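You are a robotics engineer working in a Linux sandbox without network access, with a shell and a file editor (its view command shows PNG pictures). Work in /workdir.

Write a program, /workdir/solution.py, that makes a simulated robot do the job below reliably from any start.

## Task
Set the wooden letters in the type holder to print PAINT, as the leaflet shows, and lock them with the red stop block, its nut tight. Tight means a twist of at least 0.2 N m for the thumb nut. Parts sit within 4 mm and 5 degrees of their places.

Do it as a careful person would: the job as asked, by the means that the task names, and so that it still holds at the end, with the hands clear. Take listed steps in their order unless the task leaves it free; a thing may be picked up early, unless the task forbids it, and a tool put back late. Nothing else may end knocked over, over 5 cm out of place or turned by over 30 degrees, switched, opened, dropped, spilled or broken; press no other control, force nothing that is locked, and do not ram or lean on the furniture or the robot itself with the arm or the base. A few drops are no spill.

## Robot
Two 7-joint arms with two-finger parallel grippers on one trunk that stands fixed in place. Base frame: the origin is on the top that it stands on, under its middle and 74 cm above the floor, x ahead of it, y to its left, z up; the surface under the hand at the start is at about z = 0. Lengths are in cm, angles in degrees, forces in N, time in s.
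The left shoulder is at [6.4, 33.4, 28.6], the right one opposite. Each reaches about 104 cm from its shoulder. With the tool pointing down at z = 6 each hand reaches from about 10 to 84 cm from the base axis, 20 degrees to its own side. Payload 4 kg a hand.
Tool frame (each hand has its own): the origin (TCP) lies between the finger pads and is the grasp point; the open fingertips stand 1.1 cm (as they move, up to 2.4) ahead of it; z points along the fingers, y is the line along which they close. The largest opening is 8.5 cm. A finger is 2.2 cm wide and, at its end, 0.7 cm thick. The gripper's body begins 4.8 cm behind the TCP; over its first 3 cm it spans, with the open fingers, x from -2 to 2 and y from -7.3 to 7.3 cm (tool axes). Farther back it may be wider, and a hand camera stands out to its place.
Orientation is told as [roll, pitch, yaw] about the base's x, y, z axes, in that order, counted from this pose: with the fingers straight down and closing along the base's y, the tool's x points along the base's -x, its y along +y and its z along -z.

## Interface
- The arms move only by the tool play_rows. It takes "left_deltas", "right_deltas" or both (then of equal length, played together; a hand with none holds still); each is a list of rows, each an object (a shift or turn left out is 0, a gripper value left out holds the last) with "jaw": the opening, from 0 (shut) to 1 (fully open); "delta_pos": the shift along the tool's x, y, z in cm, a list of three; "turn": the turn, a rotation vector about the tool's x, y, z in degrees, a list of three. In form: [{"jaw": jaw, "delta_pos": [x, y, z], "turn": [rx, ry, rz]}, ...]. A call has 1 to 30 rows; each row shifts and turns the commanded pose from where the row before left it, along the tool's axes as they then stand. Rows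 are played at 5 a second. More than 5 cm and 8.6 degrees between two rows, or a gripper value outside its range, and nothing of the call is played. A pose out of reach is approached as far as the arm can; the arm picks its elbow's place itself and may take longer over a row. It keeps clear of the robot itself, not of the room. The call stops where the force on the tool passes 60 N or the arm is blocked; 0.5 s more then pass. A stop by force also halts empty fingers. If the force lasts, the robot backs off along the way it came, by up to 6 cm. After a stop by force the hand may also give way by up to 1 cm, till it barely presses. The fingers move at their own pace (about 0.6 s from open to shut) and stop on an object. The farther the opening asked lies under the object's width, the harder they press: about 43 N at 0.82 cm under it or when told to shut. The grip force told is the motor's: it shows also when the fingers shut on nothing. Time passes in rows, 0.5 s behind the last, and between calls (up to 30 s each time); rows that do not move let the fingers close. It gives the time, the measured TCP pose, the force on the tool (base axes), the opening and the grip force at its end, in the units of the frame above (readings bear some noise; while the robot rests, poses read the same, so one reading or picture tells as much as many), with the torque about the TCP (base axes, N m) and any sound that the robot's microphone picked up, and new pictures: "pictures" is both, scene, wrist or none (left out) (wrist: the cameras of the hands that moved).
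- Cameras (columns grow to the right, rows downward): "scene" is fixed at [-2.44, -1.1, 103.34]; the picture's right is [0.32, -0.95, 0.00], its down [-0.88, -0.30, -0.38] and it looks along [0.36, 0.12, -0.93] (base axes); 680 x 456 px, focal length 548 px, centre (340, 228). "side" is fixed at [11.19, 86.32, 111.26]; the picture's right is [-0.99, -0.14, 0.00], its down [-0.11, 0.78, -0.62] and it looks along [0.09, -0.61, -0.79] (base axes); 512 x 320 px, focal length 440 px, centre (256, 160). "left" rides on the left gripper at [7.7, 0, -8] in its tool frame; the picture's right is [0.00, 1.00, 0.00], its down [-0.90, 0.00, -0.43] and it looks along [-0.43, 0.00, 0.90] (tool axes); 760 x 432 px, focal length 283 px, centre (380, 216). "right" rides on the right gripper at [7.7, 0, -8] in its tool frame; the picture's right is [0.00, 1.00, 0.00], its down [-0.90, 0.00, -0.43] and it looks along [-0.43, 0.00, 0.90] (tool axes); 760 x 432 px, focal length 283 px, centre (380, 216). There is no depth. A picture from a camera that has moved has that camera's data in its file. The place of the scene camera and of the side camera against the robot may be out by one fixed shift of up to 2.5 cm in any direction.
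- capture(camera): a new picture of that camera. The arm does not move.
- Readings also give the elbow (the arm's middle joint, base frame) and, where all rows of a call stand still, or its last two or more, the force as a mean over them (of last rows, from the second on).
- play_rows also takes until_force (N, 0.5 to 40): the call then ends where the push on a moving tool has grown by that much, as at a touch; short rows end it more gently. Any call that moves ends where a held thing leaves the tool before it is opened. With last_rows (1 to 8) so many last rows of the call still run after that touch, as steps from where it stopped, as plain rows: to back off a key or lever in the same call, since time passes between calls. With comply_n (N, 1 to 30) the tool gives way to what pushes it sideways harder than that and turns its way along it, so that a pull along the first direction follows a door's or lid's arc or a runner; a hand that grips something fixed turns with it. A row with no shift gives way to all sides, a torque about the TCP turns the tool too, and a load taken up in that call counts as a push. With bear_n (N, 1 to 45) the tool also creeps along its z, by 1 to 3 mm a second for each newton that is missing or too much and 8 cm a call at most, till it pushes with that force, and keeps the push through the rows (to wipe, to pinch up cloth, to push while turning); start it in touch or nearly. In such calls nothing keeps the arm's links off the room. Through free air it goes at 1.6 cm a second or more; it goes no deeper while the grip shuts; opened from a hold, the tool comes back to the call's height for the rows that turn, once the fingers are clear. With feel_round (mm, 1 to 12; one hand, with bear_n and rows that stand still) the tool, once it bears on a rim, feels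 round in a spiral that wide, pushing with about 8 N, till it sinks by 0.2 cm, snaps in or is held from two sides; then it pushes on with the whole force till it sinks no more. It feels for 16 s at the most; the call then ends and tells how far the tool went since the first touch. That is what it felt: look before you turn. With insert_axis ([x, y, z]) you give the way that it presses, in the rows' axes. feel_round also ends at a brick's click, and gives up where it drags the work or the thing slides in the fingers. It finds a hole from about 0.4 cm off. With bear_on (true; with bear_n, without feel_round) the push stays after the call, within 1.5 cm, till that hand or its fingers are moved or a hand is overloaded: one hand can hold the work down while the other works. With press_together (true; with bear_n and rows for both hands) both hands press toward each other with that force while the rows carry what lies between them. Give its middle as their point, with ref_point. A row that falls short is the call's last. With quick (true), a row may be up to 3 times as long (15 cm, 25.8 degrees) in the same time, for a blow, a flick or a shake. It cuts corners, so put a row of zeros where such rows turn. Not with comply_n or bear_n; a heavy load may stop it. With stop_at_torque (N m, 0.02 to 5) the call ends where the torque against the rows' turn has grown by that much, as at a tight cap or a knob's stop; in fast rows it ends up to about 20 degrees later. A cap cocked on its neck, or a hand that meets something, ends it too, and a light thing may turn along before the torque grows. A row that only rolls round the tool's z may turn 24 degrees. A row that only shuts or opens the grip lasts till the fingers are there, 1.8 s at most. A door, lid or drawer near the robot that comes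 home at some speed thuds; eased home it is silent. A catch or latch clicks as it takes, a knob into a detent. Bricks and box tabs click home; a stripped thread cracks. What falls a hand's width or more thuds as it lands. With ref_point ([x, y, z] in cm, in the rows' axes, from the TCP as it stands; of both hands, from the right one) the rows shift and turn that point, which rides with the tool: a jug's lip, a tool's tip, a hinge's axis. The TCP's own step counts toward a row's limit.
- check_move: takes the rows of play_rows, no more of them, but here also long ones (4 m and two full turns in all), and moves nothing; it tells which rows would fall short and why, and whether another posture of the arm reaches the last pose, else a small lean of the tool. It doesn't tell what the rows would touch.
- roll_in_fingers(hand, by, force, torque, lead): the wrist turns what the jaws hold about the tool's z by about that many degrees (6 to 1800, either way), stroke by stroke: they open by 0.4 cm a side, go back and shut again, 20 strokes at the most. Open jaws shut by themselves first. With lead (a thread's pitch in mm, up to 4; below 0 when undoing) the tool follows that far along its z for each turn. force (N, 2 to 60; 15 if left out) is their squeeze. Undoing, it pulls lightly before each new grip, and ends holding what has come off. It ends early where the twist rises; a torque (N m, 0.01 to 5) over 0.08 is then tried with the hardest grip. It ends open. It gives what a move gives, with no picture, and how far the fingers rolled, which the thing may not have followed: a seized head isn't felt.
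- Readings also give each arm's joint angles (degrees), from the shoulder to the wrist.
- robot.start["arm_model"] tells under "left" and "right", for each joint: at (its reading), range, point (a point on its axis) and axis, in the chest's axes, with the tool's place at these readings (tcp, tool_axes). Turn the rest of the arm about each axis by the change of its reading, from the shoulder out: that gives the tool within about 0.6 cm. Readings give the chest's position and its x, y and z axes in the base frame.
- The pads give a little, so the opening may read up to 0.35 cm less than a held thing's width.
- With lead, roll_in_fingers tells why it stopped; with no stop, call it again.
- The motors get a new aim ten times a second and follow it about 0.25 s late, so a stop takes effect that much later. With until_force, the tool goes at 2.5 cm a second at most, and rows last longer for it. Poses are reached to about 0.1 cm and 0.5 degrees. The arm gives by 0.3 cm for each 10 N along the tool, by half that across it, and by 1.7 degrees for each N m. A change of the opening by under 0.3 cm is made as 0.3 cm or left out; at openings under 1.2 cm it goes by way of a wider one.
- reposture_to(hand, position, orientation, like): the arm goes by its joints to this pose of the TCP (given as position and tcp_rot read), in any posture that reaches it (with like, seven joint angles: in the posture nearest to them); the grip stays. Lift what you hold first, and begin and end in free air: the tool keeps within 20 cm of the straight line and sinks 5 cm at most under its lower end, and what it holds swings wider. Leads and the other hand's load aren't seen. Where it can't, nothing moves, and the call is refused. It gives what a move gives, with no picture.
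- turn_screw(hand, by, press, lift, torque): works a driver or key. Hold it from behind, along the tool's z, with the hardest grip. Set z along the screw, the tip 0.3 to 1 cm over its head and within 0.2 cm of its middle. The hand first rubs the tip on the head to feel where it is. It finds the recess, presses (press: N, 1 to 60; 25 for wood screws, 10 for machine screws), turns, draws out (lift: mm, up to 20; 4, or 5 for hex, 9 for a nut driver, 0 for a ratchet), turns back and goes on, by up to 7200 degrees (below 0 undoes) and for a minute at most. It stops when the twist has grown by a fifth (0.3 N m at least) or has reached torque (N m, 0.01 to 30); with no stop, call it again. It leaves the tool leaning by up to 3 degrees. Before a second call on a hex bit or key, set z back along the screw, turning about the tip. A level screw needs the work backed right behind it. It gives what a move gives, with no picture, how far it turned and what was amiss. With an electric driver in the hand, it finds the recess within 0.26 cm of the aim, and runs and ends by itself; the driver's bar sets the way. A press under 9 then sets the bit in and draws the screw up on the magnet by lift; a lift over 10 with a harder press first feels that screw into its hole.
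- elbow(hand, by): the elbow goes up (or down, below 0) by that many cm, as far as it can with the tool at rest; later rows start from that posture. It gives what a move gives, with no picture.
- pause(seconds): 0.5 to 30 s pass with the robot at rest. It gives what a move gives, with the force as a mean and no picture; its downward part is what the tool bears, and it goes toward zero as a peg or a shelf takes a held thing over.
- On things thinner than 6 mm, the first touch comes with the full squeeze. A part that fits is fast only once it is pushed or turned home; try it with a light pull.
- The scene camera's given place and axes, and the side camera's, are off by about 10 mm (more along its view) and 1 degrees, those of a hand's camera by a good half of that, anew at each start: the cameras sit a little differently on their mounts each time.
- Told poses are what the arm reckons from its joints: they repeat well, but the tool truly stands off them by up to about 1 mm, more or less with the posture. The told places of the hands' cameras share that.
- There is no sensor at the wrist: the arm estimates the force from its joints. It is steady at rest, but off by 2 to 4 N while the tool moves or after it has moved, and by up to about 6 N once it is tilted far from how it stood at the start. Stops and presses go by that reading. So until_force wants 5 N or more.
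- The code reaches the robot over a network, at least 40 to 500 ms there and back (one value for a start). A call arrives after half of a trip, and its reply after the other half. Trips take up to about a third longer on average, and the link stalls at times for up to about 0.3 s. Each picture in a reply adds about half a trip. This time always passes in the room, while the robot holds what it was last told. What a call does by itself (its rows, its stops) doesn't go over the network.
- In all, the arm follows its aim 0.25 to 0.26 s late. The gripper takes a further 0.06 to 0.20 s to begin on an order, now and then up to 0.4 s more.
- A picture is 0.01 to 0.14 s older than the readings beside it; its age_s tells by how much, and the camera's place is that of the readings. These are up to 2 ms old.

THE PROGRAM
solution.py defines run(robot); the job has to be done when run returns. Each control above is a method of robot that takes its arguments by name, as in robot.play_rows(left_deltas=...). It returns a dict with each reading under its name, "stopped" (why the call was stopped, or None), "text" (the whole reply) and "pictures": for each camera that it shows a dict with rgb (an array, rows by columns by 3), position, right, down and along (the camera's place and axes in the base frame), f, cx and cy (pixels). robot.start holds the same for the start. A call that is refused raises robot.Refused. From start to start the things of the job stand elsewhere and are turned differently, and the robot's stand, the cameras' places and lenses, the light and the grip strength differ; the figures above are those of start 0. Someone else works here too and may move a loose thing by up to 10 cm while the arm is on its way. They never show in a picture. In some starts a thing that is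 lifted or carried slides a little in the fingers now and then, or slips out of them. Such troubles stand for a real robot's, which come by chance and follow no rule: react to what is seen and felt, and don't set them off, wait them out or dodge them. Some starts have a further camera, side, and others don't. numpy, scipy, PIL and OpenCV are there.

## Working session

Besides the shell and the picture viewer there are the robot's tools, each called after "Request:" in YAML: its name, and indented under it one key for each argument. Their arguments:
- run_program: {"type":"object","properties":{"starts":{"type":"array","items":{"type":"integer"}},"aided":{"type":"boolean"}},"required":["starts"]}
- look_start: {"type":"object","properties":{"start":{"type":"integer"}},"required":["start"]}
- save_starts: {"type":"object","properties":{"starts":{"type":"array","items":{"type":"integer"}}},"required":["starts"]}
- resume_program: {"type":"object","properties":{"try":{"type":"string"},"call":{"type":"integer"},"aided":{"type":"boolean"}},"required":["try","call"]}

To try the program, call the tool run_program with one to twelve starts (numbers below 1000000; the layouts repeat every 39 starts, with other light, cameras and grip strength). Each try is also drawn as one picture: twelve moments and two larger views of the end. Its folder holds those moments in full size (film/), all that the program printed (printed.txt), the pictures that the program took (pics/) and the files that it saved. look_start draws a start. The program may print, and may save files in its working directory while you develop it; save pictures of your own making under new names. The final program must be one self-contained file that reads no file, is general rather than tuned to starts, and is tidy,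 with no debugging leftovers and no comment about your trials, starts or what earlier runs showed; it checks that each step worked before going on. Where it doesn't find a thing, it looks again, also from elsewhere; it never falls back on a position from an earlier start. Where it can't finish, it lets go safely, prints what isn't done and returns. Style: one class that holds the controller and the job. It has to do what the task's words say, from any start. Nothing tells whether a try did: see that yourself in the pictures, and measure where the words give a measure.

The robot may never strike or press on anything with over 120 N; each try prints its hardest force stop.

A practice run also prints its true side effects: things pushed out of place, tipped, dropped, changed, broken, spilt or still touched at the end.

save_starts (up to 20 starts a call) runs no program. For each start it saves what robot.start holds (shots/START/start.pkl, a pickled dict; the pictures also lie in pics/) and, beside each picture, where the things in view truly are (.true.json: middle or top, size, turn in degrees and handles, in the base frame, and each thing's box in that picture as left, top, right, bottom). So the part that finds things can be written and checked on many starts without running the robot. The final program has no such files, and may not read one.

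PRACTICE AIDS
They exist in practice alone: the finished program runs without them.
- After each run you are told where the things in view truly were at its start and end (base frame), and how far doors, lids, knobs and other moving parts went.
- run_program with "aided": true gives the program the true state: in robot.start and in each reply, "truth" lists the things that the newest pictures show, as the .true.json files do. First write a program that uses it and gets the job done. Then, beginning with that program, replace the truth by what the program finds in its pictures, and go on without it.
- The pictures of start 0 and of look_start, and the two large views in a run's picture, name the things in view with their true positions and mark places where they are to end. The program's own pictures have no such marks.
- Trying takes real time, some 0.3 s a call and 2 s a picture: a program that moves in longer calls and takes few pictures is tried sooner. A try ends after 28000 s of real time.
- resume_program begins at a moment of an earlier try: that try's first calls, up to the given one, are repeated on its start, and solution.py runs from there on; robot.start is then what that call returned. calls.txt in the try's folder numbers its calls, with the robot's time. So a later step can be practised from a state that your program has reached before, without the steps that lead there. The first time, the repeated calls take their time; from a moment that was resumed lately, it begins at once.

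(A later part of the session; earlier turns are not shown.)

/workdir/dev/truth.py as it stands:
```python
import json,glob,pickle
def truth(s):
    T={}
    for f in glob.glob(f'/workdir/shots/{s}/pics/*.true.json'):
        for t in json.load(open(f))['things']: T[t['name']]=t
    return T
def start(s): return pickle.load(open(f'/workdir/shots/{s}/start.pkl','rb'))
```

```bash
cd /workdir; cat src/a_head.py src/b_init.py src/c_models.py
```

```text
"""Set the letters T, N, I, A, P in the type holder and lock them with stop block and nut.

Lengths are in cm and angles in degrees. A pose is a 4 x 4 matrix, in the base frame unless
it is said otherwise. The holder's x axis runs along its channel, toward the open end.
"""
import collections
import contextlib
import functools
import itertools
import re
from types import SimpleNamespace as Record

import cv2
import numpy as np
from numpy.linalg import inv, norm
from scipy import fft, ndimage
from scipy.sparse.csgraph import dijkstra
from scipy.spatial.distance import cdist
from scipy.spatial.transform import Rotation

HANDS = ("left", "right")
ORDER = ("T", "N", "I", "A", "P", "stop", "nut")
LARGE = {"leaflet", "holder"}

# The handling.
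TIGHT = 0.2         # the least twist for the nut, in N m
ATTEMPTS = 12       # how often a part is tackled at the most
STANDOFF = 9.0      # how far from its grip a hand stops to look
WAITING = 33.0      # at what height a hand waits
CARRY = 4.5         # how high over its goal a part is carried
JAW_PLAY = 0.9      # how much wider than a part the jaws open around it
ENTRY = {"letter": (0.6, 0, 0), "stop": (0.22, 0, 0), "nut": (0, 0, 0.6)}   # off their places

# The parts.
FLOOR, WALL, END, STUD, STUD_TOP = 0.9, 1.8, -11.0, 8.8, 3.4
DEPTH = 4.8
WIDTH = {"T": 3.4, "N": 3.7, "I": 1.5, "A": 4.0, "P": 3.2, "E": 2.9, "L": 2.6}
GLYPH = {
    "T": [(-1.44, 2.15), (-1.44, 1.3), (-.43, 1.3), (-.43, -2.15), (.43, -2.15), (.43, 1.3),
          (1.44, 1.3), (1.44, 2.15)],
    "N": [(-1.6, 2.15), (-1.6, -2.15), (-.7, -2.15), (.77, .45), (.77, -2.15), (1.6, -2.15),
          (1.6, 2.15), (.7, 2.15), (-.77, -.45), (-.77, 2.15)],
    "I": [(-.5, 2.15), (-.5, -2.15), (.5, -2.15), (.5, 2.15)],
    "A": [(-.49, 2.15), (-1.75, -2.15), (-.88, -2.15), (-.62, -1.28), (.62, -1.28),
          (.88, -2.15), (1.75, -2.15), (.49, 2.15)],
    "P": [(1.36, 2.14), (-.3, 2.14), (-1.02, 1.83), (-1.33, 1.18), (-1.33, .36), (-1.04, -.3),
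          (-.3, -.61), (.56, -.61), (.56, -2.15), (1.36, -2.15)],
    "E": [(-1.2, 2.15), (-1.2, 1.3), (.37, 1.3), (.37, .43), (-.91, .43), (-.91, -.38),
          (.37, -.38), (.37, -1.3), (-1.2, -1.3), (-1.2, -2.15), (1.2, -2.15), (1.2, 2.15)],
    "L": [(.24, 2.15), (.24, -1.3), (-1.05, -1.3), (-1.05, -2.15), (1.05, -2.15), (1.05, 2.15)],
}
P_COUNTER = [(.5, 1.3), (-.2, 1.3), (-.52, .97), (-.52, .55), (-.2, .22), (.5, .22)]
SYMMETRY = {"N": 180, "I": 180, "nut": 90}
PRINTS = [
    ("print", [(0.9, 1.85), (19.3, 1.85), (19.3, 7.25), (0.9, 7.25)]),
    ("red", [(13.9, 2.7), (18.3, 2.7), (18.3, 6.3), (13.9, 6.3)]),
    ("print", [(-16.1, 8.65), (-17.7, 5.1), (-3.9, 1.15), (-2.4, 4.7)]),
    ("red", [(-6.8, 5.7), (-7.7, 3.5), (-4.1, 2.5), (-3.4, 4.9)]),
    ("print", [(-18.8, 23.9), (-19.7, 21.8), (-11.3, 19.4), (-10.5, 21.6)]),
    ("red", [(4.1, 15.2), (3.2, 12.9), (6.3, 12.0), (7.0, 14.3)]),
]

# Edges to fit to: any, those that count only between two visible faces, the outlines of dark
# things, the rims of holes and the outline of brass. For the last three a mix of red, green and
# blue is known to grow outward.
STYLES = ("any", "crease", "dark", "hole", "brass")
OUTWARD = np.array([(0, 0, 0), (0, 0, 0), (0.7, 0.3, 0), (0.7, 0.3, 0), (0, -1, 1.45)])

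# The wall behind the leaflet and the shelf over it, as boxes measured from the leaflet's foot.
FURNITURE = np.array([((-200, 21, 0), (200, 99, 200)), ((-200, -3, 71.5), (200, 99, 200))])

# The robot. The fingers' outline is that of the open finger at -y, in the tool frame.
OPEN, HALF_FINGER = 8.5, 1.1
FINGER_OUTLINE = [
    ((1.169, -4.831, 0.684), (1.157, -4.22, 0.673), (0.79, 0.03, 0.61)),
    ((0.535, -4.154, 0.883), (-0.745, -4.156, 0.841), (-0.02, 0.91, 0.42)),
    ((-0.852, -4.155, 0.694), (-0.863, -4.151, -2.244), (-0.44, 0.9, 0.0)),
    ((0.88, -5.458, -2.265), (0.875, -5.456, -0.153), (0.63, -0.78, 0.0)),
    ((1.356, -5.304, -3.109), (1.356, -5.093, -2.929), (0.75, -0.43, 0.51)),
    ((0.868, -6.513, -3.42), (0.867, -5.928, -3.206), (0.69, -0.25, 0.68)),
    ((1.361, -6.763, -3.56), (1.361, -6.503, -3.552), (0.59, -0.03, 0.81)),
    ((1.359, -7.114, -3.828), (1.359, -6.914, -3.583), (0.79, -0.48, 0.39)),
    ((1.377, -7.059, -5.172), (1.379, -7.192, -4.115), (0.73, -0.68, -0.09)),
    ((1.796, -2.945, -4.889), (1.804, -2.397, -5.528), (-0.04, 0.76, 0.65)),
]
POST = np.array([(0, 0, 2, 5.4), (0, 0, 7, 5.4), (5, 0, 11, 3.2), (-9, 0, 11, 5)]
                + [(-0.3 * z, 0, 11 + z, 3) for z in range(0, 80, 4)])

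# Surface colours as mixtures: weight, mean and spread of (log red, log red/green, log green/blue)
# in a picture that is balanced so that the table top has TABLE_RGB.
TABLE_RGB = np.array([180.0, 145.0, 98.0])
BLURRED_GLYPH = (0.25, (4.68, .25, .33), (.16, .04, .06))
COLOURS = {
    "table": [(6, (5.24, .2, .37), (.13, .02, .03)), (1, (4.95, .22, .39), (.22, .025, .035))],
    "board": [(2, (4.9, .35, .41), (.14, .022, .03)), (.4, (4.55, .38, .44), (.22, .03, .04))],
    "block": [(1, (5.1, .3, .48), (.18, .03, .05)), (1, (4.7, .36, .57), (.25, .04, .06)),
              BLURRED_GLYPH],
    "dark": [(1, (4.28, .18, .17), (.22, .045, .06)), (.4, (3.85, .33, .38), (.3, .07, .11)),
             BLURRED_GLYPH],
    "grey": [(1, (4.33, .04, .08), (.22, .03, .03)), (.5, (3.9, .06, .11), (.4, .06, .08))],
    "red": [(1, (5.1, .95, .21), (.18, .17, .07)), (.5, (4.6, 1.1, .37), (.3, .2, .1))],
    "brass": [(1, (4.95, .36, 1.05), (.3, .08, .17)), (.4, (5.45, .16, .65), (.12, .08, .15))],
    "white": [(1, (5.35, .08, .12), (.2, .035, .04))],
}

PALETTE = ("table", "wood", "red", "brass", "white", "dark", "grey", "hole", "print")  # light first

# How things are looked for: their names, the turns by which they may lie and how likely that
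# is, the colour that gives them away and over how many cm it is pooled, the pixels per cm of the
# search, how far it goes from such a patch, and how well the pattern of light and dark must match.
Search = collections.namedtuple("Search", "names turns likely colour pool scale reach pattern")
LETTERS = tuple(WIDTH)
UPRIGHT = ((0, 0, 0),)
LEANING = ((24, 0, 0), (-24, 0, 0), (0, 24, 0), (0, -24, 0))
ON_EDGE = ((0, 90, 0), (0, -90, 0), (90, 0, 0))
SEARCHES = (
    Search(("leaflet",), UPRIGHT, 1, "red", 1.0, 2, 3, 0.35),
    Search(("holder",), UPRIGHT, 1, "print", 2.5, 2, 12, 0.1),
    Search(("stop",), UPRIGHT, 1, "red", 1.2, 4, 2.5, 0.1),
    Search(LETTERS, UPRIGHT, 1, "dark", 0.9, 5, 2, 0.4),
    Search(("nut",), UPRIGHT, 1, "brass", 0.8, 6, 1, 0.1),
    Search(("stop",), LEANING + ON_EDGE, 0.95, "red", 1.2, 4, 2.5, -1),
    Search(("nut",), ((0, 180, 0),), 0.95, "brass", 0.8, 6, 1, 0.1),
    Search(("nut",), ((0, 35, 0), (0, 90, 0)), 0.9, "brass", 0.8, 12, 1, -1),
    Search(LETTERS, LEANING, 0.75, "dark", 0.9, 5, 2, 0.4),
    Search(LETTERS, (*ON_EDGE, (-90, 0, 0), (0, 180, 0)), 0.85, "block", 0.9, 5, 2, -1),
)


def frame(shift=(0, 0, 0), turn=(0, 0, 0)):
    """The pose with this origin and this rotation vector."""
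    pose = np.eye(4)
    pose[:3, :3] = cv2.Rodrigues(np.radians(np.asarray(turn, float)))[0]
    pose[:3, 3] = shift
    return pose


def turn_of(pose):
    return Rotation.from_matrix(pose[..., :3, :3]).as_rotvec(degrees=True)


def apply(pose, points):
    return np.asarray(points) @ pose[:3, :3].T + pose[:3, 3]


def nudged(pose, shift=(0, 0, 0), turn=(0, 0, 0)):
    """The pose shifted, and turned about its own origin, along the axes of its parent frame."""
    result = frame(turn=turn) @ pose
    result[:3, 3] = pose[:3, 3] + shift
    return result


def unit(vectors):
    return vectors / (norm(vectors, axis=-1, keepdims=True) + 1e-12)


def tilt_of(pose):
    return np.degrees(np.arccos(np.clip(pose[2, 2], -1, 1)))


def levelled(pose):
    return frame(pose[:3, 3], (0, 0, np.degrees(np.arctan2(pose[1, 0], pose[0, 0]))))


def spun(pose, like):
    """The pose turned about its own z, till its y comes as near as it can to that of like."""
    x, y, _ = like[:3, 1] @ pose[:3, :3]
    return pose @ frame(turn=(0, 0, np.degrees(np.arctan2(-x, y))))


def outside(box, points):
    """How far the points lie outside the box."""
    return norm(np.maximum(0, np.maximum(box[0] - points, points - box[1])), axis=-1)


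def alike(poses, pose, angle=18):
    miss = inv(pose) @ poses
    return (norm(miss[..., :3, 3], axis=-1) < 3) & (norm(turn_of(miss), axis=-1) < angle)


def rectangle(x0, x1, y0, y1):
    return [(x0, y0), (x1, y0), (x1, y1), (x0, y1)]


def circle(radius, corners, x=0.0):
    angles = np.arange(corners) * 2 * np.pi / corners
    return np.c_[x + radius * np.cos(angles), radius * np.sin(angles)]


class Typesetter:
    """Sees the parts, plans and makes the arms' moves, and does the job.

    One hand works at a time while the other rests. A step that fails raises RuntimeError.
    """

    def __init__(self, robot):
        start = robot.start
        chest = frame(start["chest position"])
        chest[:3, :3] = np.array(start["chest axes"]).T
        self.robot = robot
        self.shapes = self.build_shapes()
        self.arms = {hand: self.arm_from(start["arm_model"][hand], chest) for hand in HANDS}
        self.tool, self.joints, self.opening = {}, {}, {}
        self.read(start)
        self.hand = HANDS[0]
        self.rest = dict(self.joints)

        self.fixed_cameras = [camera for camera in start["pictures"] if camera not in HANDS]
        self.told_mount = {camera: np.eye(4) for camera in self.fixed_cameras}
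        self.mount, self.table_samples = {}, {}
        self.calibrated = dict.fromkeys(HANDS, False)
        self.finger_views = {hand: [] for hand in HANDS}

        self.things = {}        # the poses of the things whose whereabouts are known
        self.sharpness = {}     # with how many pixels per cm these were seen
        self.hints = {}         # the last or likely poses of the others
        self.held = {}          # the part in the working hand, with its pose in the tool frame
        self.plan = None        # how the present part is to be handled
        self.seated = []        # the parts that are done
        self.bare = set()       # spots where the table top was seen to be free
        self.tried = {hand: [] for hand in HANDS}       # grips that have led to a setback
        self.bumps = {hand: [] for hand in HANDS}       # postures that something is in the way of

        self.places, reach = {"nut": frame((STUD, 0, FLOOR + self.shapes["stop"].size[2]))}, END
        for name in ORDER[:-1]:
            reach += self.shapes[name].size[0]
            self.places[name] = frame((reach - self.shapes[name].size[0] / 2, 0, FLOOR))

    # ---------------------------------------------------------------- shapes

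    @staticmethod
    def add_edge(shape, a, b, normals, style):
        """Sample the edge between two faces; the first normal points away from a dark side."""
        count = max(1, int(round(norm(b - a) / shape.spacing)))
        for share in (np.arange(count) + 0.5) / count:
            shape.edges.append(np.r_[a + share * (b - a), (b - a) / count, normals[0],
                                     normals[1], STYLES.index(style)])

    @classmethod
    def add_prism(cls, shape, outline, low, high, colour, top=None, foot=None, sides=None):
        """Add an upright prism; top, foot and sides give the style of the edges to fit to."""
        up = np.array([0.0, 0.0, 1.0])
        ring = np.c_[outline, np.zeros(len(outline))]
        ahead = np.roll(ring, -1, axis=0)
        outward = unit(np.cross(ahead - ring, up))
        for a, b, normal, before in zip(ring, ahead, outward, np.roll(outward, 1, axis=0)):
            wall = np.array([a + low * up, b + low * up, b + high * up, a + high * up])
            if colour and high > low:
                shape.faces.append((wall, normal, colour))
            for style, i, j, other in ((top, 3, 2, up), (foot, 0, 1, -up), (sides, 0, 3, before)):
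                if style:
                    cls.add_edge(shape, wall[i], wall[j], (normal, other), style)
        if colour:
            shape.faces.append((ring + high * up, up, colour))
            if high > low:
                shape.faces.append((ring + low * up, -up, colour))

    @classmethod
    def build_shapes(cls):
        """Faces to draw, edges to fit and boxes to keep clear of, for everything in the job."""
        shapes = {}

        def new(name, spacing, *boxes):
            shapes[name] = Record(spacing=spacing, boxes=np.array(boxes, float), faces=[], edges=[])
            return lambda *args, **styles: cls.add_prism(shapes[name], *args, **styles)

        half = DEPTH / 2
        for name, width in WIDTH.items():
            add = new(name, 0.4, ((-width / 2, -half, 0), (width / 2, half, 2.0)))
            add(rectangle(-width / 2, width / 2, -half, half), 0, 1.97, "wood",
                top="crease", foot="any", sides="any")
            add(GLYPH[name], 1.98, 2.3, "dark", top="dark", foot="dark")
            if name == "P":
                add(P_COUNTER, 2.15, 2.15, "wood")

        add = new("stop", 0.4, ((-3, -half, 0), (3, half, 1.8)))
        slot = rectangle(0.3, 1.3, -0.38, 0.38)
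        add(slot, 0.02, 0.03, "hole", foot="hole")
        add(rectangle(-2.98, 2.98, -2.38, 2.38), 0.03, 1.77, "red",
            top="any", foot="any", sides="any")
        add(slot, 1.78, 1.78, "hole", top="hole")

        add = new("nut", 0.4, ((-1.3, -1.3, 0), (1.3, 1.3, 1.4)))
        add(circle(0.32, 10), 0, 0.01, "hole", foot="hole")
        for ring, low, high in ((circle(0.8, 12), 0, 0.4), (circle(1.275, 20), 0.4, 1.4)):
            add(ring, low, high, "brass", top="brass", foot="brass", sides="brass")
            add(ring, low, high, None, top="crease" if low else None, foot="crease")
        add(circle(0.32, 10), 1.4, 1.4, "hole", top="hole")

        add = new("holder", 0.6, ((-12.2, -3.6, 0), (12.2, 3.6, FLOOR)),
                  ((-12.2, -3.6, 0), (12.2, -2.45, WALL)), ((-12.2, 2.45, 0), (12.2, 3.6, WALL)),
                  ((-12.2, -3.6, 0), (END, 3.6, WALL)),
                  ((STUD - 0.3, -0.3, 0), (STUD + 0.3, 0.3, STUD_TOP)))
        x, y, inner = 12.17, 3.58, 2.46
        add(rectangle(-x, x, -y, y), 0.05, FLOOR, "grey", foot="dark")
        add([(-x, -y), (x, -y), (x, -inner), (END, -inner), (END, inner), (x, inner), (x, y),
             (-x, y)], FLOOR, WALL - 0.03, "grey", top="any")
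        add(circle(0.3, 8, STUD), FLOOR, STUD_TOP, "white")

        add = new("leaflet", 1.5, ((-21, 0, -12), (21, 29.7, 0)))
        add(rectangle(-21, 21, 0, 29.7), 0, 0, "white", top="any")
        for colour, outline in PRINTS:
            add(outline, 0, 0, colour, top="dark" if colour == "print" else None)

        new("fingers", 0.25)
        for (a, b, normal), side in itertools.product(np.array(FINGER_OUTLINE), (1, -1)):
            mirror = np.array([1, side, 1])
            cls.add_edge(shapes["fingers"], a * mirror, b * mirror,
                         (normal * mirror, -normal * mirror), "dark")

        for shape in shapes.values():
            shape.edges = np.array(shape.edges)
            if shape.faces:
                cls.index_faces(shape)
                shape.middle = shape.boxes[0].mean(axis=0)
                shape.size = shape.boxes[0, 1] - shape.boxes[0, 0]
        return shapes

    @staticmethod
    def index_faces(shape):
        shape.corners = np.vstack([face[0] for face in shape.faces])
        shape.first = np.cumsum([0] + [len(face[0]) for face in shape.faces])
        shape.normals = np.array([face[1] for face in shape.faces])

    def lowest(self, name, pose):
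        """How high the thing's lowest corner is."""
        return apply(pose, self.shapes[name].corners)[:, 2].min()

    def seat(self, name):
        """Count the part as done, and from now on as a piece of the holder."""
        part, holder, shift = self.shapes[name], self.shapes["holder"], self.places[name][:3, 3]
        across = part.edges[(np.abs(unit(part.edges[:, 3:6])[:, 1]) > 0.9)
                            & (part.edges[:, 12] != STYLES.index("crease"))]
        across[:, :3] += shift
        holder.edges = np.vstack([holder.edges, across])
        holder.boxes = np.vstack([holder.boxes, part.boxes + shift])
        holder.faces += [(corners + shift, *rest) for corners, *rest in part.faces]
        self.index_faces(holder)
        self.seated.append(name)
        self.things.pop(name, None)
```

```bash
cd /workdir; cat src/d_fit.py src/e_arm.py src/f_plan.py; cat dev/build.sh; cat tmp/t2.py
```

```text
    # ---------------------------------------------------------------- measuring by edges

    @staticmethod
    def pixels(view, points):
        """Where points, given in the camera's frame, fall in its picture."""
        return points[..., :2] / np.maximum(points[..., 2:], 0.5) * view.f + view.centre

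    @staticmethod
    def sample(image, pixels):
        """The image's values at these pixels, and zero outside it."""
        pixels = np.clip(pixels, -1e4, 1e4).astype(np.float32)
        values = cv2.remap(image, pixels.reshape(len(pixels), -1, 2), None, cv2.INTER_LINEAR)
        return values.reshape(pixels.shape[:-1] + image.shape[2:])

    def eye(self, view):
        return view.carrier @ self.mount[view.camera]

    @staticmethod
    def from_tool(view):
        """A hand camera's view for measuring in the tool frame."""
        return Record(**{**vars(view), "carrier": np.eye(4)})

    def hidden(self, points, eye, things):
        """Which points the given things hide from the eye."""
        result = np.zeros(len(points), bool)
        for name, pose in things.items():
            local = apply(inv(pose), points)
            ray = apply(inv(pose), eye) - local + 1e-9
            for low, high in self.shapes[name].boxes:
                a, b = (low + 0.15 - local) / ray, (high - 0.15 - local) / ray
                enter, leave = np.minimum(a, b).max(axis=1), np.maximum(a, b).min(axis=1)
                result |= np.maximum(enter, 0) < np.minimum(leave, 1)
        return result

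    def match_edges(self, name, pose, view, reach, others):
        """Search the picture across the thing's visible edges, up to reach pixels away.

        Gives the edge points in the camera's frame, how their images move with them, the
        offsets of the edges found and how distinct these are (0 to 1).
        """
        edges, eye = self.shapes[name].edges, self.eye(view)
        to_camera = inv(eye) @ pose
        sight = unit(inv(to_camera)[:3, 3] - edges[:, :3])
        facing = (sight * edges[:, 6:9]).sum(axis=1), (sight * edges[:, 9:12]).sum(axis=1)
        least, most = np.sort(facing, axis=0)
        styles, crease, contour = edges[:, 12].astype(int), least > 0.2, least * most < 0
        used = np.choose(styles, [crease | contour & (most > 0.2), crease, contour,
                                  facing[1] > 0.3, contour])
        at = self.pixels(view, apply(to_camera, edges[:, :3]))
        used &= (np.abs(at - view.centre) < view.centre - 3).all(axis=1)
        if name != "fingers":
            blockers = {**others, name: pose}
            if name == "nut":
                del blockers[name]
                within = cv2.erode(self.draw_in(view, name, pose)[..., 0], np.ones((5, 5)))
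                used &= (styles != STYLES.index("brass")) | (self.sample(within, at) == 0)
            used &= self.sample(view.clear, at) > 0.99
            used &= ~self.hidden(apply(pose, edges[:, :3]), eye[:3, 3], blockers)
        if not used.any():
            return np.zeros((0, 3)), np.zeros((0, 3)), np.zeros(0), np.zeros(0)

        edges, at, mix = edges[used], at[used], OUTWARD[styles[used], None]
        points = apply(to_camera, edges[:, :3])
        along = self.pixels(view, points + edges[:, 3:6] @ to_camera[:3, :3].T) - at
        across = unit(along[:, ::-1] * (1, -1))
        outward = self.pixels(view, points + 0.1 * edges[:, 6:9] @ to_camera[:3, :3].T) - at
        across *= np.where((outward * across).sum(axis=1, keepdims=True) < 0, -1, 1)

        steps = np.arange(-reach - 2, reach + 2.01, 0.5)
        line = at[:, None] + steps[:, None] * across[:, None]
        taps = line[:, :, None] + np.linspace(-0.3, 0.3, 5)[:, None] * along[:, None, None]
        profile = self.sample(view.rgb, np.clip(taps, 0, 2 * view.centre)).mean(axis=2)
        if name == "nut":       # glare bleaches brass
            profile[..., 2] *= np.interp(profile[..., 1], (205, 245), (1, 0.5))
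        change = 2 * ndimage.gaussian_filter1d(profile, 1.4, axis=1, order=1, mode="nearest")
        slope = np.where(mix.any(axis=2), (change * mix).sum(axis=2), norm(change, axis=2) / 1.5)
        before, here, after = slope[:, 2:-4], slope[:, 3:-3], slope[:, 4:-2]
        peaks = here * (here >= before) * (here > after) * np.exp(-(steps[3:-3] / reach) ** 2)
        best = np.arange(len(at)), peaks.argmax(axis=1)
        bend = np.minimum(before[best] - 2 * here[best] + after[best], -1e-6)
        offset = steps[3:-3][best[1]] + np.clip(0.25 * (before - after)[best] / bend, -0.5, 0.5)
        distinct = np.clip((here[best] - 1.5) / 8, 0, 1) * (peaks[best] > 0)
        gain = np.c_[across * view.f, -((at - view.centre) * across).sum(axis=1)] / points[:, 2:]
        return points, gain, offset, distinct

    def fit(self, name, pose, views, slack, reach=5.0, others=None, prior=None, verdict=np.min):
        """Move a pose until the thing's edges lie on those in the pictures.

        slack tells how far it may plausibly be from the prior: three shifts and three turns
        along the axes of its parent frame. Gives the pose and its quality: the verdict on the
        shares of the edges that agree, direction by direction.
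        """
        prior = pose if prior is None else prior
        stiffness = 1 / (np.array(slack, float) + 1e-4) ** 2
        for window in np.r_[reach, np.geomspace(reach, 2, 5), 2]:
            rows, offsets, weights = [], [], []
            for view in views:
                points, gain, offset, distinct = self.match_edges(name, pose, view, window,
                                                                  others or {})
                eye = self.eye(view)
                gain = gain @ eye[:3, :3].T
                lever = apply(eye, points) - pose[:3, 3]
                rows.append(np.c_[gain, np.radians(np.cross(lever, gain))])
                offsets.append(offset)
                weights.append(distinct)
            rows, offsets, weights = (np.concatenate(part) for part in (rows, offsets, weights))
            drift = np.r_[pose[:3, 3] - prior[:3, 3], turn_of(pose @ inv(prior))]
            step = np.zeros(6)
            for scale in (window, window / 2, window / 4, window / 4):
                trust = 0.5 * weights / (1 + ((offsets - rows @ step) / scale) ** 2)
                step = np.linalg.solve(rows.T @ (rows * trust[:, None]) + np.diag(stiffness),
                                       rows.T @ (trust * offsets) - stiffness * drift)
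            pose = nudged(pose, step[:3], step[3:])
        tolerance = 0.6 + 0.035 * norm(rows[:, :3], axis=1)
        agreed = (np.abs(offsets - rows @ step) < tolerance) * np.minimum(1, 3 * weights)
        ways = (unit(rows[:, :2]) @ circle(1, 24).T) ** 2
        return pose, verdict((agreed @ ways + 0.9) / (ways.sum(axis=0) + 2)) * (len(rows) > 10)

    def finger_contrast(self, view, shifts):
        """For each shift of the fingers' outline, how much darker the picture is within it."""
        edges, to_camera = self.shapes["fingers"].edges, inv(self.eye(view))
        outline = edges[:, :3] + shifts[:, None]
        inner, outer = (self.pixels(view, apply(to_camera, outline + side * edges[:, 6:9]))
                        for side in (-0.15, 0.15))
        red = cv2.GaussianBlur(view.rgb[..., 0], (0, 0), 1.5)
        contrast = np.clip(self.sample(red, outer) - self.sample(red, inner), -60, 60)
        return (contrast * (np.abs(inner - view.centre) < view.centre).all(axis=2)).sum(axis=1)

    def calibrate(self, view):
        """Find how a hand's camera sits on its mount, from the open fingers in its pictures."""
        hand, pose = view.camera, np.eye(4)
        views = self.finger_views[hand]
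        views.append(self.from_tool(view))
        if not self.calibrated[hand]:
            shifts = np.array(list(itertools.product(np.linspace(-1.8, 1.8, 25), repeat=3)))
            contrasts = [self.finger_contrast(views[-1], batch) for batch in np.split(shifts, 25)]
            pose = frame(shifts[np.argmax(contrasts)])
        pose, quality = self.fit("fingers", pose, views, (1, 1, 1, 1, 1, 1), reach=6)
        if quality > 0.6:
            self.mount[hand] = inv(pose) @ self.mount[hand]
            self.calibrated[hand] = True

    # ---------------------------------------------------------------- the robot's body

    @staticmethod
    def arm_from(model, chest):
        axes = unit(np.array(model["axis"]) @ chest[:3, :3].T)
        limits = np.array(model["range"], float).T
        limits[0, 3] = max(limits[0, 3], 20)        # an arm stretched out is hard to steer
        return Record(at=np.array(model["at"]), limits=limits,
                      axes=axes, cross=np.cross(np.eye(3), axes[:, None]),
                      points=apply(chest, [*model["point"], model["tcp"]]),
                      tool_axes=chest[:3, :3] @ np.array(model["tool_axes"]).T)

    def chain(self, hand, joints):
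        """Tool poses, joint points and joint axes for a batch of joint angles."""
        arm = self.arms[hand]
        turns = np.radians(np.atleast_2d(joints) - arm.at)[..., None, None]
        turns = np.eye(3) + np.sin(turns) * arm.cross + (1 - np.cos(turns)) * arm.cross @ arm.cross
        rotation, point = np.tile(np.eye(3), (len(turns), 1, 1)), arm.points[0]
        points, axes = np.empty((2, len(turns), 7, 3))
        for i in range(7):
            points[:, i], axes[:, i] = point, rotation @ arm.axes[i]
            rotation = rotation @ turns[:, i]
            point = point + rotation @ (arm.points[i + 1] - arm.points[i])
        tools = np.tile(np.eye(4), (len(turns), 1, 1))
        tools[:, :3, :3], tools[:, :3, 3] = rotation @ arm.tool_axes, point
        return tools, points, axes

    def solve(self, hand, poses, joints):
        """Joint angles near the given ones that reach the poses, and which of them do."""
        for _ in range(25):
            tools, points, axes = self.chain(hand, joints)
            miss = np.c_[poses[:, :3, 3] - tools[:, :3, 3],
                         30 * np.radians(turn_of(poses @ inv(tools)))]
            jacobian = np.dstack([np.cross(axes, tools[:, None, :3, 3] - points), 30 * axes])
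            pull = np.linalg.solve(jacobian.swapaxes(1, 2) @ jacobian + 2 * np.eye(6),
                                   miss[..., None])
            step = np.degrees(jacobian @ pull)[..., 0]
            joints = joints + step / np.maximum(1, np.abs(step).max(axis=1, keepdims=True) / 15)
        joints = (joints + 180) % 360 - 180
        return joints, (norm(miss, axis=1) < 0.05) & (self.spare(hand, joints).min(axis=1) > 3)

    def spare(self, hand, joints):
        """How far the joints are from their limits."""
        low, high = self.arms[hand].limits
        return np.minimum(joints - low, high - joints)

    def postures(self, hand, poses, swivel):
        """Rough elbow-up postures for the poses, with the elbow swung aside by swivel."""
        arm = self.arms[hand]
        wrist = poses[:, :3, 3] - 31 * poses[:, :3, 2] - arm.points[0]
        joints = np.tile([0.0, 30, 0, 100, 0, 50, 0], (len(poses), 1))
        joints[:, 0] = np.degrees(np.arctan2(wrist[:, 1], wrist[:, 0])) * arm.axes[0, 2]
        joints[:, 2] = swivel
        tools, _, axes = self.chain(hand, joints)
        rest = inv(tools) @ poses
        twist = np.arctan2(rest[:, 1, 0] - rest[:, 0, 1], rest[:, 0, 0] + rest[:, 1, 1])
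        joints[:, 6] = np.degrees(twist) * (axes[:, 6] * tools[:, :3, 2]).sum(axis=1)
        return joints

    @staticmethod
    def tip(opening):
        """How far the fingertips stand ahead of the TCP at this opening."""
        return np.interp(opening, (0, 2.5, 4.8, 6.4, 8.5), (2.4, 2.36, 2.11, 1.8, 1.1))

    @classmethod
    def hand_balls(cls, opening):
        """The hand with its cameras as balls (x, y, z, radius) in the tool frame."""
        tip, pad = cls.tip(opening), opening / 2
        balls = [(0, 0, -7.2, 2.5), (0, 0, -10.5, 4.2), (0, 0, -14, 4.5), (4.5, 0, -11, 2.2),
                 (8.3, 0, -9.6, 2.6), (4.5, 0, -17, 3.8)]
        for side in (-1, 1):
            half = [(x, pad + 0.35, tip - z, 0.37)
                    for x in (-0.78, -0.26, 0.26, 0.78) for z in np.arange(0.35, 3.8, 0.55)]
            half += [(x, pad + 0.75, tip - z, 0.5) for x in (-0.4, 0.4) for z in (1.3, 2, 2.7, 3.4)]
            for x in (-1, 0, 1):
                half += [(x, pad + 0.9, tip - 4.9, 1.15), (x, pad / 2 + 1, tip - 6.6, 1.3),
                         (0.6 * x, pad + 2.3, tip - 5.3, 1.0),
                         (0.6 * x, 0.7 * pad + 3.5, tip - 6.6, 1.1),
                         (0.6 * x, 0.4 * pad + 4.7, tip - 8, 1.2)]
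            half += [(0, 3.5, -8, 2.3), (0, 5.8, -8.3, 1.6), (4.5, 3, -17, 3.2)]
            balls += [(x, side * y, z, radius) for x, y, z, radius in half]
        return np.array(balls)

    def arm_balls(self, hand, joints):
        """The arm from its foot to the flange as balls, for a batch of joint angles."""
        points = self.chain(hand, joints)[1]
        knots = np.stack([points[:, 0] * (1, 1, 0), *points.swapaxes(0, 1)[[1, 3, 5, 6]]], axis=1)
        balls = []
        for i, (count, joint, link) in enumerate(((7, 5.2, 5), (9, 7, 5), (7, 7, 4.6),
                                                  (4, 6, 4.5))):
            for k in range(count):
                centre = knots[:, i] + (knots[:, i + 1] - knots[:, i]) * k / count
                balls.append(np.c_[centre, np.full(len(centre), link if k else joint)])
        return np.stack(balls, axis=1)

    @staticmethod
    def carried(tools, balls):
        """Balls of the tool frame at each of a batch of tool poses."""
        tools = tools.reshape(-1, 4, 4)
        centres = balls[:, :3] @ tools[:, :3, :3].swapaxes(1, 2) + tools[:, None, :3, 3]
        return np.dstack([centres, np.broadcast_to(balls[:, 3], centres.shape[:2])])

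    def body_balls(self, hand, joints, opening):
        return np.vstack([self.arm_balls(hand, joints)[0],
                          self.carried(self.chain(hand, joints)[0], self.hand_balls(opening))[0]])

    @staticmethod
    def shaded(eye, rays, balls):
        """Which of a grid of rays from the eye meet one of the balls."""
        to = balls[:, :3] - eye
        tangent = (to ** 2).sum(axis=1) - balls[:, 3] ** 2
        to, tangent = to[tangent > 0], np.sqrt(tangent[tangent > 0])
        return np.array([(row @ to.T > tangent).any(axis=1) for row in unit(rays)])

    # ---------------------------------------------------------------- planning

    def room(self, hand, joints, opening, margin=0.0):
        """For a batch of postures, the gap to each obstacle as a share of the gap wanted."""
        if len(joints) > 50:
            return np.vstack([self.room(hand, half, opening, margin)
                              for half in np.array_split(joints, 2)])
        balls = [self.hand_balls(opening)]
        for name, pose in self.held.items() if margin else ():
            grid = list(itertools.product(*np.linspace(*self.shapes[name].boxes[0], 3).T))
            balls.append(np.c_[apply(pose, grid), np.zeros(len(grid))])
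        arm = self.arm_balls(hand, joints)
        balls = np.hstack([arm[:, 12:], self.carried(self.chain(hand, joints)[0],
                                                     np.vstack(balls))]).astype(np.float32)
        centres, radii = balls[..., :3], balls[..., 3]

        distances = [centres[..., 2] - 0.1]
        for name, pose in self.things.items():
            local = apply(inv(pose), centres)
            distances += [outside(box, local) for box in self.shapes[name].boxes]
        if "leaflet" in self.things:
            local = apply(inv(levelled(self.things["leaflet"])), centres)
            distances += [outside(box, local) for box in FURNITURE]
        other = HANDS[hand == HANDS[0]]
        for fixed in (arm[0, :8], POST, self.body_balls(other, self.rest[other], OPEN)):
            apart = cdist(centres.reshape(-1, 3), fixed[:, :3]) - fixed[:, 3]
            distances.append(apart.min(axis=1).reshape(radii.shape))
        return ((np.array(distances) - radii) / (0.1 + margin + 0.3 * radii)).min(axis=2).T

    def rate(self, hand, poses, opening, approaches=None, approach_opening=None):
        """The cost of bringing the hand to each pose, straight from its approach pose.

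        Also gives the postures at the approach poses. What can't be done costs infinity.
        """
        poses = np.array(poses)
        approaches = poses if approaches is None else np.array(approaches)
        costs, postures = np.full(len(poses), np.inf), np.zeros((len(poses), 7))
        for swivel in (0, -40, 40):
            ends, reached = self.solve(hand, poses, self.postures(hand, poses, swivel))
            starts, approached = self.solve(hand, approaches, ends)
            good = np.flatnonzero(reached & approached & (np.abs(ends - starts).max(axis=1) < 45))
            if not len(good):
                continue
            ends, starts = ends[good], starts[good]
            room = np.min([self.room(hand, ends, opening),
                           self.room(hand, 0.7 * ends + 0.3 * starts, opening),
                           self.room(hand, starts, approach_opening or opening)], axis=0)
            spare = np.minimum(self.spare(hand, ends), self.spare(hand, starts))
            cost = (np.abs(starts - self.joints[hand]).max(axis=1) + 0.5 * abs(swivel)
                    + (200 / spare).sum(axis=1) + (60 / np.maximum(room, 0.1)).sum(axis=1)
                    + 3 * np.maximum(0, 60 - ends[:, 3]))
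            better = (room.min(axis=1) > 0.25) & (cost < costs[good])
            costs[good[better]], postures[good[better]] = cost[better], starts[better]
        failures = sum(alike(poses, pose) for pose in self.tried[hand])
        costs += np.where(failures < 3, 150 * failures, np.inf) + 80 * (hand != self.hand)
        return costs + 100 * ~alike(approaches, self.tool[hand]), postures

    def roomy(self, hand, way):
        """Which postures of a series have the room wanted, or nearly that of its ends."""
        room = self.room(hand, way, self.opening[hand], margin=1.0)
        tightest_end = np.minimum(room[0], room[-1])
        return (room >= np.minimum(1, tightest_end - 0.2 * np.abs(tightest_end))).all(axis=1)

    def passable(self, hand, start, end):
        """Whether the arm can turn its joints evenly from one posture to the other."""
        way = np.linspace(start, end, int(np.abs(end - start).max() / 2) + 3)
        gaps = [np.abs(way - bump)[:, :4].max(axis=1) for bump in self.bumps[hand]]
        return all(gap.min() >= min(8, gap[0]) for gap in gaps) and self.roomy(hand, way).all()

    def stops(self, hand, goal):
        """The arm's posture, some that it may pass through on its way, and the goal."""
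        ends = np.array([self.joints[hand], goal])
        tools = self.chain(hand, ends)[0]
        shifts = (0, 0, 6), (0, 0, 15), (0, 0, 28), (-18, 0, 0), (0, 0, -12)
        shifted = np.array([nudged(tool, shift) for tool in tools for shift in shifts])
        shifted[:, 2, 3] = np.maximum(shifted[:, 2, 3], 12)
        nearby, reached = self.solve(hand, shifted, ends.repeat(len(shifts), axis=0))
        drawn_in = [(bearing, 0, 0, bend, 0, 180 - bend, end[6]) for bend in (105, 125)
                    for bearing, end in zip(self.postures(hand, tools, 0)[:, 0], ends)]
        stops = np.array([ends[0], *drawn_in, *nearby[reached], goal])
        return stops[self.roomy(hand, stops)]

    def route(self, hand, goal):
        """The shortest series of postures that takes the arm safely to the goal, if any."""
        stops = self.stops(hand, goal)
        lengths = cdist(stops, stops, "chebyshev") + 20
        passable = functools.cache(lambda a, b: self.passable(hand, stops[a], stops[b]))
        while True:
            before, way = dijkstra(lengths, indices=0, return_predecessors=True)[1], [-1]
            while before[way[0]] >= 0:
                way.insert(0, before[way[0]])
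            barred = next((leg for leg in zip(way, way[1:]) if not passable(*leg)), None)
            if not barred:
                return list(stops[way]) if len(way) > 1 else None
            lengths[barred] = np.inf

    def cheapest(self, plans):
        """The cheapest of the plans to whose posture the arm has a free way, if any."""
        plans = sorted((plan for plan in plans if plan.cost < np.inf), key=lambda plan: plan.cost)
        first = {(plan.hand, *np.round(plan.posture / 10)): plan for plan in reversed(plans)}
        plans = sorted(first.values(), key=lambda plan: plan.cost)
        return next((plan for plan in plans[:12] if self.route(plan.hand, plan.posture)), None)

    # ---------------------------------------------------------------- moving

    def read(self, reply):
        for hand in HANDS:
            tool = frame(reply[f"{hand}_position"])
            angles = Rotation.from_euler("xyz", reply[f"{hand}_tcp_rot"], degrees=True)
            tool[:3, :3] = angles.as_matrix() * (-1, 1, -1)
            self.tool[hand] = tool
            self.joints[hand] = np.array(reply[f"{hand}_joint angles"], float)
            self.opening[hand] = reply[f"{hand}_gripper_width"]
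        return reply

    def play(self, rows, **options):
        return self.read(self.robot.play_rows(**{f"{self.hand}_deltas": rows}, **options))

    def set_jaws(self, opening):
        self.play([{"jaw": float(np.clip(opening / OPEN, 0, 1))}])

    def glide(self, *poses, step=1.5, **options):
        """Move the tool straight through the poses, step cm a row; tells if nothing stopped it."""
        rows = []
        for start, goal in zip((self.tool[self.hand], *poses), poses):
            shift, turn = goal[:3, 3] - start[:3, 3], turn_of(inv(start) @ goal)
            count = int(max(norm(shift) / step, norm(turn) / 5)) + 1
            for share in np.arange(count) / count:
                axes = (start @ frame(turn=share * turn))[:3, :3]
                rows.append({"delta_pos": (shift @ axes / count).tolist(),
                             "turn": (turn / count).tolist()})
        return not any(self.play(rows[first:first + 30], **options)["stopped"]
                       for first in range(0, len(rows), 30))

    def rise(self, height):
        return self.glide(nudged(self.tool[self.hand], (0, 0, height)))

    def reposture(self, joints):
        """Send the arm to a posture; gives the reason if it was stopped."""
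        tool = self.chain(self.hand, joints)[0][0]
        angles = Rotation.from_matrix(tool[:3, :3] * (-1, 1, -1)).as_euler("xyz", degrees=True)
        reply = self.robot.reposture_to(hand=self.hand, position=tool[:3, 3].tolist(),
                                        orientation=angles.tolist(), like=joints.tolist())
        return self.read(reply)["stopped"]

    def swing(self, start, end, steps=None):
        """Turn the joints evenly to the end posture; tells whether nothing was in the way."""
        way = np.linspace(start, end, (steps or int(np.abs(end - start)[:6].max() / 60) + 1) + 1)
        for before, joints in zip(way, way[1:]):
            try:
                stopped = self.reposture(joints)
            except self.robot.Refused:
                if np.abs(joints - before).max() < 20:
                    self.bumps[self.hand].append(joints)
                elif self.swing(before, joints, 3):
                    continue
                return False
            if stopped and "blocked" in stopped:
                ahead = (end - start) / max(1, np.abs(end - start)[:4].max())
                self.bumps[self.hand].append(self.joints[self.hand] + 9 * ahead)
                self.reposture(before)
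                return False
            if stopped:
                raise RuntimeError(stopped)
        return True

    def travel(self, hand, goal):
        """Make the hand the working one and bring it to the posture; tells if it got there."""
        if hand != self.hand:
            self.retire()
            self.hand = hand
        if norm(self.chain(hand, goal)[0][0] - self.tool[hand]) < 0.2:
            return True
        stops = self.route(hand, goal)
        return bool(stops) and all(map(self.swing, stops, stops[1:]))

    def go(self, *options):
        """Travel to the cheapest posture that an arm can get to; tells whether there was one.

        Each option is a hand, the costs of its postures, and these postures.
        """
        plans = [Record(hand=hand, cost=cost, posture=posture)
                 for hand, costs, postures in options for cost, posture in zip(costs, postures)]
        for _ in range(5):
            plan = self.cheapest(plans)
            if not plan or self.travel(plan.hand, plan.posture):
                return bool(plan)
        return False

    def retire(self):
        if not self.go((self.hand, [0], [self.rest[self.hand]])):
            raise RuntimeError(f"the {self.hand} arm has no free way back")

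    def choose_rest(self, hand):
        """Give a hand that is near the holder a place to wait, high up and off to its side."""
        holder, shoulder = self.things["holder"][:2, 3], self.arms[hand].points[0]
        if norm(self.tool[hand][:2, 3] - holder) > 50:
            return
        bearings = np.arange(-30, 91, 15)
        poses = [frame((*shoulder[:2], WAITING), (0, 0, np.sign(shoulder[1]) * bearing))
                 @ frame((36, 0, 0), (180, 0, 0)) for bearing in bearings]
        costs, postures = self.rate(hand, poses, OPEN)
        if self.go((hand, costs + 3 * np.abs(bearings - 30), postures)):
            self.rest[hand] = self.joints[hand]

#!/bin/bash
# usage: build.sh dev|true|final
cd /workdir
if [ $1 = final ]; then cat src/[a-z]_*.py | grep -v '#DEV' > solution.py
else cat src/[a-z]_*.py > solution.py; echo "TRUE_SPOT=$([ $1 = true ] && echo True || echo False)" >> solution.py; cat dev/tail.py $2 >> solution.py; fi
python -m py_compile solution.py && wc -l solution.py
exec(open('dev/off.py').read())
ims=[];L=[]
for f in sys.argv[1:]:
    s,v=load('runs/'+f)
    T=tposes(v.truth).get('holder')
    others={**s.things,**{n:v.carrier@p for n,p in s.held.items()}}
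    g=levelled(s.things['holder']);g[2,3]=0
    print(f,'guess err',(inv(T)@g)[:3,3],turn_of(inv(T)@g))
    s.track_holder(v);p=s.things.get('holder',g)
    for q,l in((T,'true'),(p,'fit')):
        im=overlay(s,v,[('holder',q)],z=2,others=others)[:680,440:1080]
        ims.append(cv2.resize(im,None,fx=.6,fy=.6,interpolation=cv2.INTER_AREA));L.append(f[4:]+' '+l)
sheet(ims,4,labels=L)
```

```bash
cd /workdir; ls runs | tail -30; ls runs/024_start55 | head -50; cat dev/off.py; cat dev/tail.py | head -80; df -h /workdir | tail -1
```

```text
022_start63
022_start64
023_start103
023_start45
023_start46
023_start47
023_start48
023_start49
024_start50
024_start51
024_start52
024_start53
024_start54
024_start55
026_start51
027_start51
028_start51
029_start0
029_start50
029_start51
029_start54
029_start55
030_start51
031_start51
032_start1005
032_start52
032_start56
032_start57
032_start58
032_start59
calls.txt
film
film.png
log.txt
pics
printed.txt
solution.py
v000_left.pkl
v000_right.pkl
v000_scene.pkl
v000_side.pkl
v002_left.pkl
v004_right.pkl
v006_right.pkl
v007_scene.pkl
v009_right.pkl
v010_scene.pkl
v012_right.pkl
v013_scene.pkl
v015_right.pkl
v016_scene.pkl
v018_right.pkl
v019_scene.pkl
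v021_right.pkl
v022_scene.pkl
v024_right.pkl
v025_scene.pkl
v027_right.pkl
v028_scene.pkl
v030_right.pkl
v031_scene.pkl
v034_right.pkl
v035_scene.pkl
v038_right.pkl
v039_scene.pkl
v041_right.pkl
v042_scene.pkl
v044_right.pkl
v045_scene.pkl
v049_left.pkl
v050_scene.pkl
v053_left.pkl
v054_scene.pkl
v057_left.pkl
v058_scene.pkl
v060_left.pkl
v061_scene.pkl
v065_left.pkl
v072_scene.pkl
v074_left.pkl
# offline helpers: exec(open('dev/off.py').read())
import sys,os;sys.path.insert(0,'dev');os.environ['OPENBLAS_NUM_THREADS']=os.environ['OMP_NUM_THREADS']='1'
import pickle,glob,time,os
from truth import *
exec(''.join(open(f).read() for f in sorted(glob.glob('src/[a-z]_*.py'))))
np.set_printoptions(suppress=True,linewidth=200,precision=2)
cv2.setNumThreads(1)
TN={'type holder':'holder','stop block':'stop','thumb nut':'nut','poster type leaflet':'leaflet',**{f'letter {c.lower()} block':c for c in WIDTH}}
import copy;SH=Typesetter.build_shapes();PL=Typesetter(Record(start=start(0))).places
def load(f):
    D=pickle.load(open(f,'rb'));s=Typesetter.__new__(Typesetter);s.shapes=dict(SH,holder=copy.deepcopy(SH['holder']));s.bare=set();s.bumps={h:[] for h in HANDS};s.tried={h:[] for h in HANDS};s.sharpness=collections.defaultdict(float);s.places=PL
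    s.__dict__.update({k:v for k,v in D.items() if k not in('pic','truth','camera')})
    s.finger_views={h:[0]*9 for h in HANDS};s.hints=D.get('hints',{});s.seated=[];[s.seat(n) for n in D['seated']];s.plan=D.get('plan') and Record(**D['plan'])
    p=dict(D['pic']);p['rgb']=cv2.imdecode(p['rgb'],1)
    if os.path.exists(os.path.dirname(f)+'/table.pk'): s.table_samples=pickle.load(open(os.path.dirname(f)+'/table.pk','rb'))
    v=s.view_of(D['camera'],p);v.truth=D['truth'];return s,v
def tposes(ts,maxtilt=1):
    R={}
    for t in ts:
        n=TN.get(t['name'])
        if n=='leaflet': R[n]=frame([*t['centre'][:2],0],(0,0,t['yaw']))@frame((0,-9.65,.55),(60,0,0))
        elif n and t['tilt']<=maxtilt: R[n]=frame([*t['centre'][:2],t['foot_top_z'][0]],(0,0,t['yaw']))
    return R
def overlay(s,v,items,crop=None,z=3,others=None,size=None):
    im=cv2.resize(np.clip(v.rgb,0,255).astype(np.uint8)[...,::-1],None,fx=z,fy=z,interpolation=cv2.INTER_CUBIC);A=[]
    for n,P in items:
        pts,g,off,w=s.match_edges(n,P,v,2,s.things if others is None else others);at=s.pixels(v,pts);A.append(s.pixels(v,apply(inv(s.eye(v))@P,s.shapes[n].corners)))
        for a,o,ww in zip(at,off,w): cv2.circle(im,tuple(np.int32(((a+.5)*z-.5)*16).tolist()),24,(0,255,0) if abs(o)<.8 and ww>.2 else (0,0,255) if ww>.2 else (255,0,0),-1,cv2.LINE_AA,4)
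    if crop:
        A=np.vstack(A);lo=np.clip(A.min(0)-crop,0,2*v.centre-10).astype(int)*z;hi=np.maximum(A.max(0)+crop,10).astype(int)*z;im=im[lo[1]:hi[1],lo[0]:hi[0]]
    if size: k=size/max(im.shape[:2]);im=cv2.resize(im,None,fx=k,fy=k,interpolation=cv2.INTER_AREA if k<1 else cv2.INTER_LINEAR)
    return np.ascontiguousarray(im)
def sheet(ims,cols,out='tmp/a.png',labels=None):
    H=max(i.shape[0] for i in ims);W=max(i.shape[1] for i in ims)
    ims=[np.ascontiguousarray(np.pad(i,((0,H-i.shape[0]+2),(0,W-i.shape[1]+2),(0,0)))) for i in ims]
    for i,l in zip(ims,labels or []):
        for k,t in enumerate(l.split('\n')): cv2.putText(i,t,(2,12+13*k),0,.42,(0,0,0),3);cv2.putText(i,t,(2,12+13*k),0,.42,(0,255,255),1)
    while len(ims)%cols: ims.append(np.zeros_like(ims[0]))
    cv2.imwrite(out,np.vstack([np.hstack(ims[i:i+cols]) for i in range(0,len(ims),cols)]))

# ======== DEV TAIL
import pickle, time, traceback, sys
np.set_printoptions(suppress=True, linewidth=200, precision=2)
TN={'type holder':'holder','stop block':'stop','thumb nut':'nut','poster type leaflet':'leaflet',**{f'letter {c.lower()} block':c for c in WIDTH}}
class Wrap:
    def __init__(s,r): s.r=r;s.start=r.start;s.Refused=r.Refused;s.truth=r.start.get('truth');s.n=0;s.t=0
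    def __getattr__(s,k):
        def f(**a):
            st=[x.name for x in traceback.extract_stack()[:-1] if x.name not in('<genexpr>','<module>','_run_code','_run_module_as_main','play','reposture','run','work','set_part')][-3:]
            s.n+=1
            try: o=getattr(s.r,k)(**a)
            except Exception as e: print(f'#{s.n}',st,k,'REFUSED',e);raise
            if k=='capture': s.truth=o.get('truth');print(f'#{s.n}','/'.join(st),a['camera']);return o
            h=a.get('hand') or ('left' if 'left_deltas' in a else 'right');s.t=o['t']
            extra=[l for l in o['text'].split('\n') if not l.startswith(('t:','left','right','chest','stops so'))]
            print(f'#{s.n}','/'.join(st),h[0],o['t'],o[h+'_position'],o[h+'_tcp_rot'],'F',o[h+'_wrist_force'],'w',o[h+'_gripper_width'],'g%d'%o[h+'_grasp_force'],np.round(o[h+'_joint angles']).astype(int).tolist() if k!='play_rows' else '',' | '.join(extra)[:200].replace('the force on the tool changed by as much as was asked; the commanded pose now lies on the row\'s line, as far along as the tool got','touch'))
            return o
        return f
class Dev(Typesetter):
    def view_of(s,camera,picture):
        v=super().view_of(camera,picture);v.truth=s.robot.truth
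        pic={k:(x if k!='rgb' else cv2.imencode('.png',np.asarray(x))[1]) for k,x in picture.items()}
        pickle.dump(dict(plan=s.plan and vars(s.plan),camera=camera,pic=pic,truth=v.truth,**{k:getattr(s,k) for k in('tool','joints','opening','mount','told_mount','things','held','seated','hand','rest','arms','table_samples','places','sharpness','bare','tried','hints')}),open(f'v{s.robot.n:03d}_{camera}.pkl','wb'))
        return v
    def spot(s,view,wanted=None):
        t0=time.process_time();super().spot(view,wanted)
        T={TN[t['name']]:t for t in view.truth or [] if t['name'] in TN};F={r.name:r for r in view.log if r.taken}
        def d(r):
            if r.name=='leaflet': return ''
            if r.name in T: return '%.1f'%norm(apply(r.pose,s.shapes[r.name].middle)[:2]-T[r.name]['centre'][:2])
            return '(%.0f,%.0f)'%tuple(r.pose[:2,3])
        print('  spot',wanted,round(time.process_time()-t0,1),'s',' '.join(n+':'+d(r)+('/t%.0f'%tilt_of(r.pose) if tilt_of(r.pose)>5 and n!='leaflet' else '') for n,r in F.items()),'missed',[n for n in T if n not in F and n not in s.seated])
    def choose_plan(s,name):
        t0=time.process_time();p=super().choose_plan(name)
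        print('  plan',name,round(time.process_time()-t0,1),'s',p and (p.hand,round(p.cost),p.width,p.stage is not None and p.stage[:3,3].round(1).tolist()));return p
def run(robot):
    import io,contextlib
    t0=time.process_time();d=Dev(Wrap(robot));b=io.StringIO()
    try:
        with contextlib.redirect_stdout(b): d.work()
    finally:
        L=b.getvalue();open('log.txt','w').write(L)
        print(' | '.join(l.replace('Setback: the ','')[:60] for l in L.split('\n') if l and l[0] not in '# ')[-600:],'cpu',round(time.process_time()-t0),'MB',__import__('resource').getrusage(0).ru_maxrss//1024)
/dev/vda        252G  9.7G   72G  12% /
```

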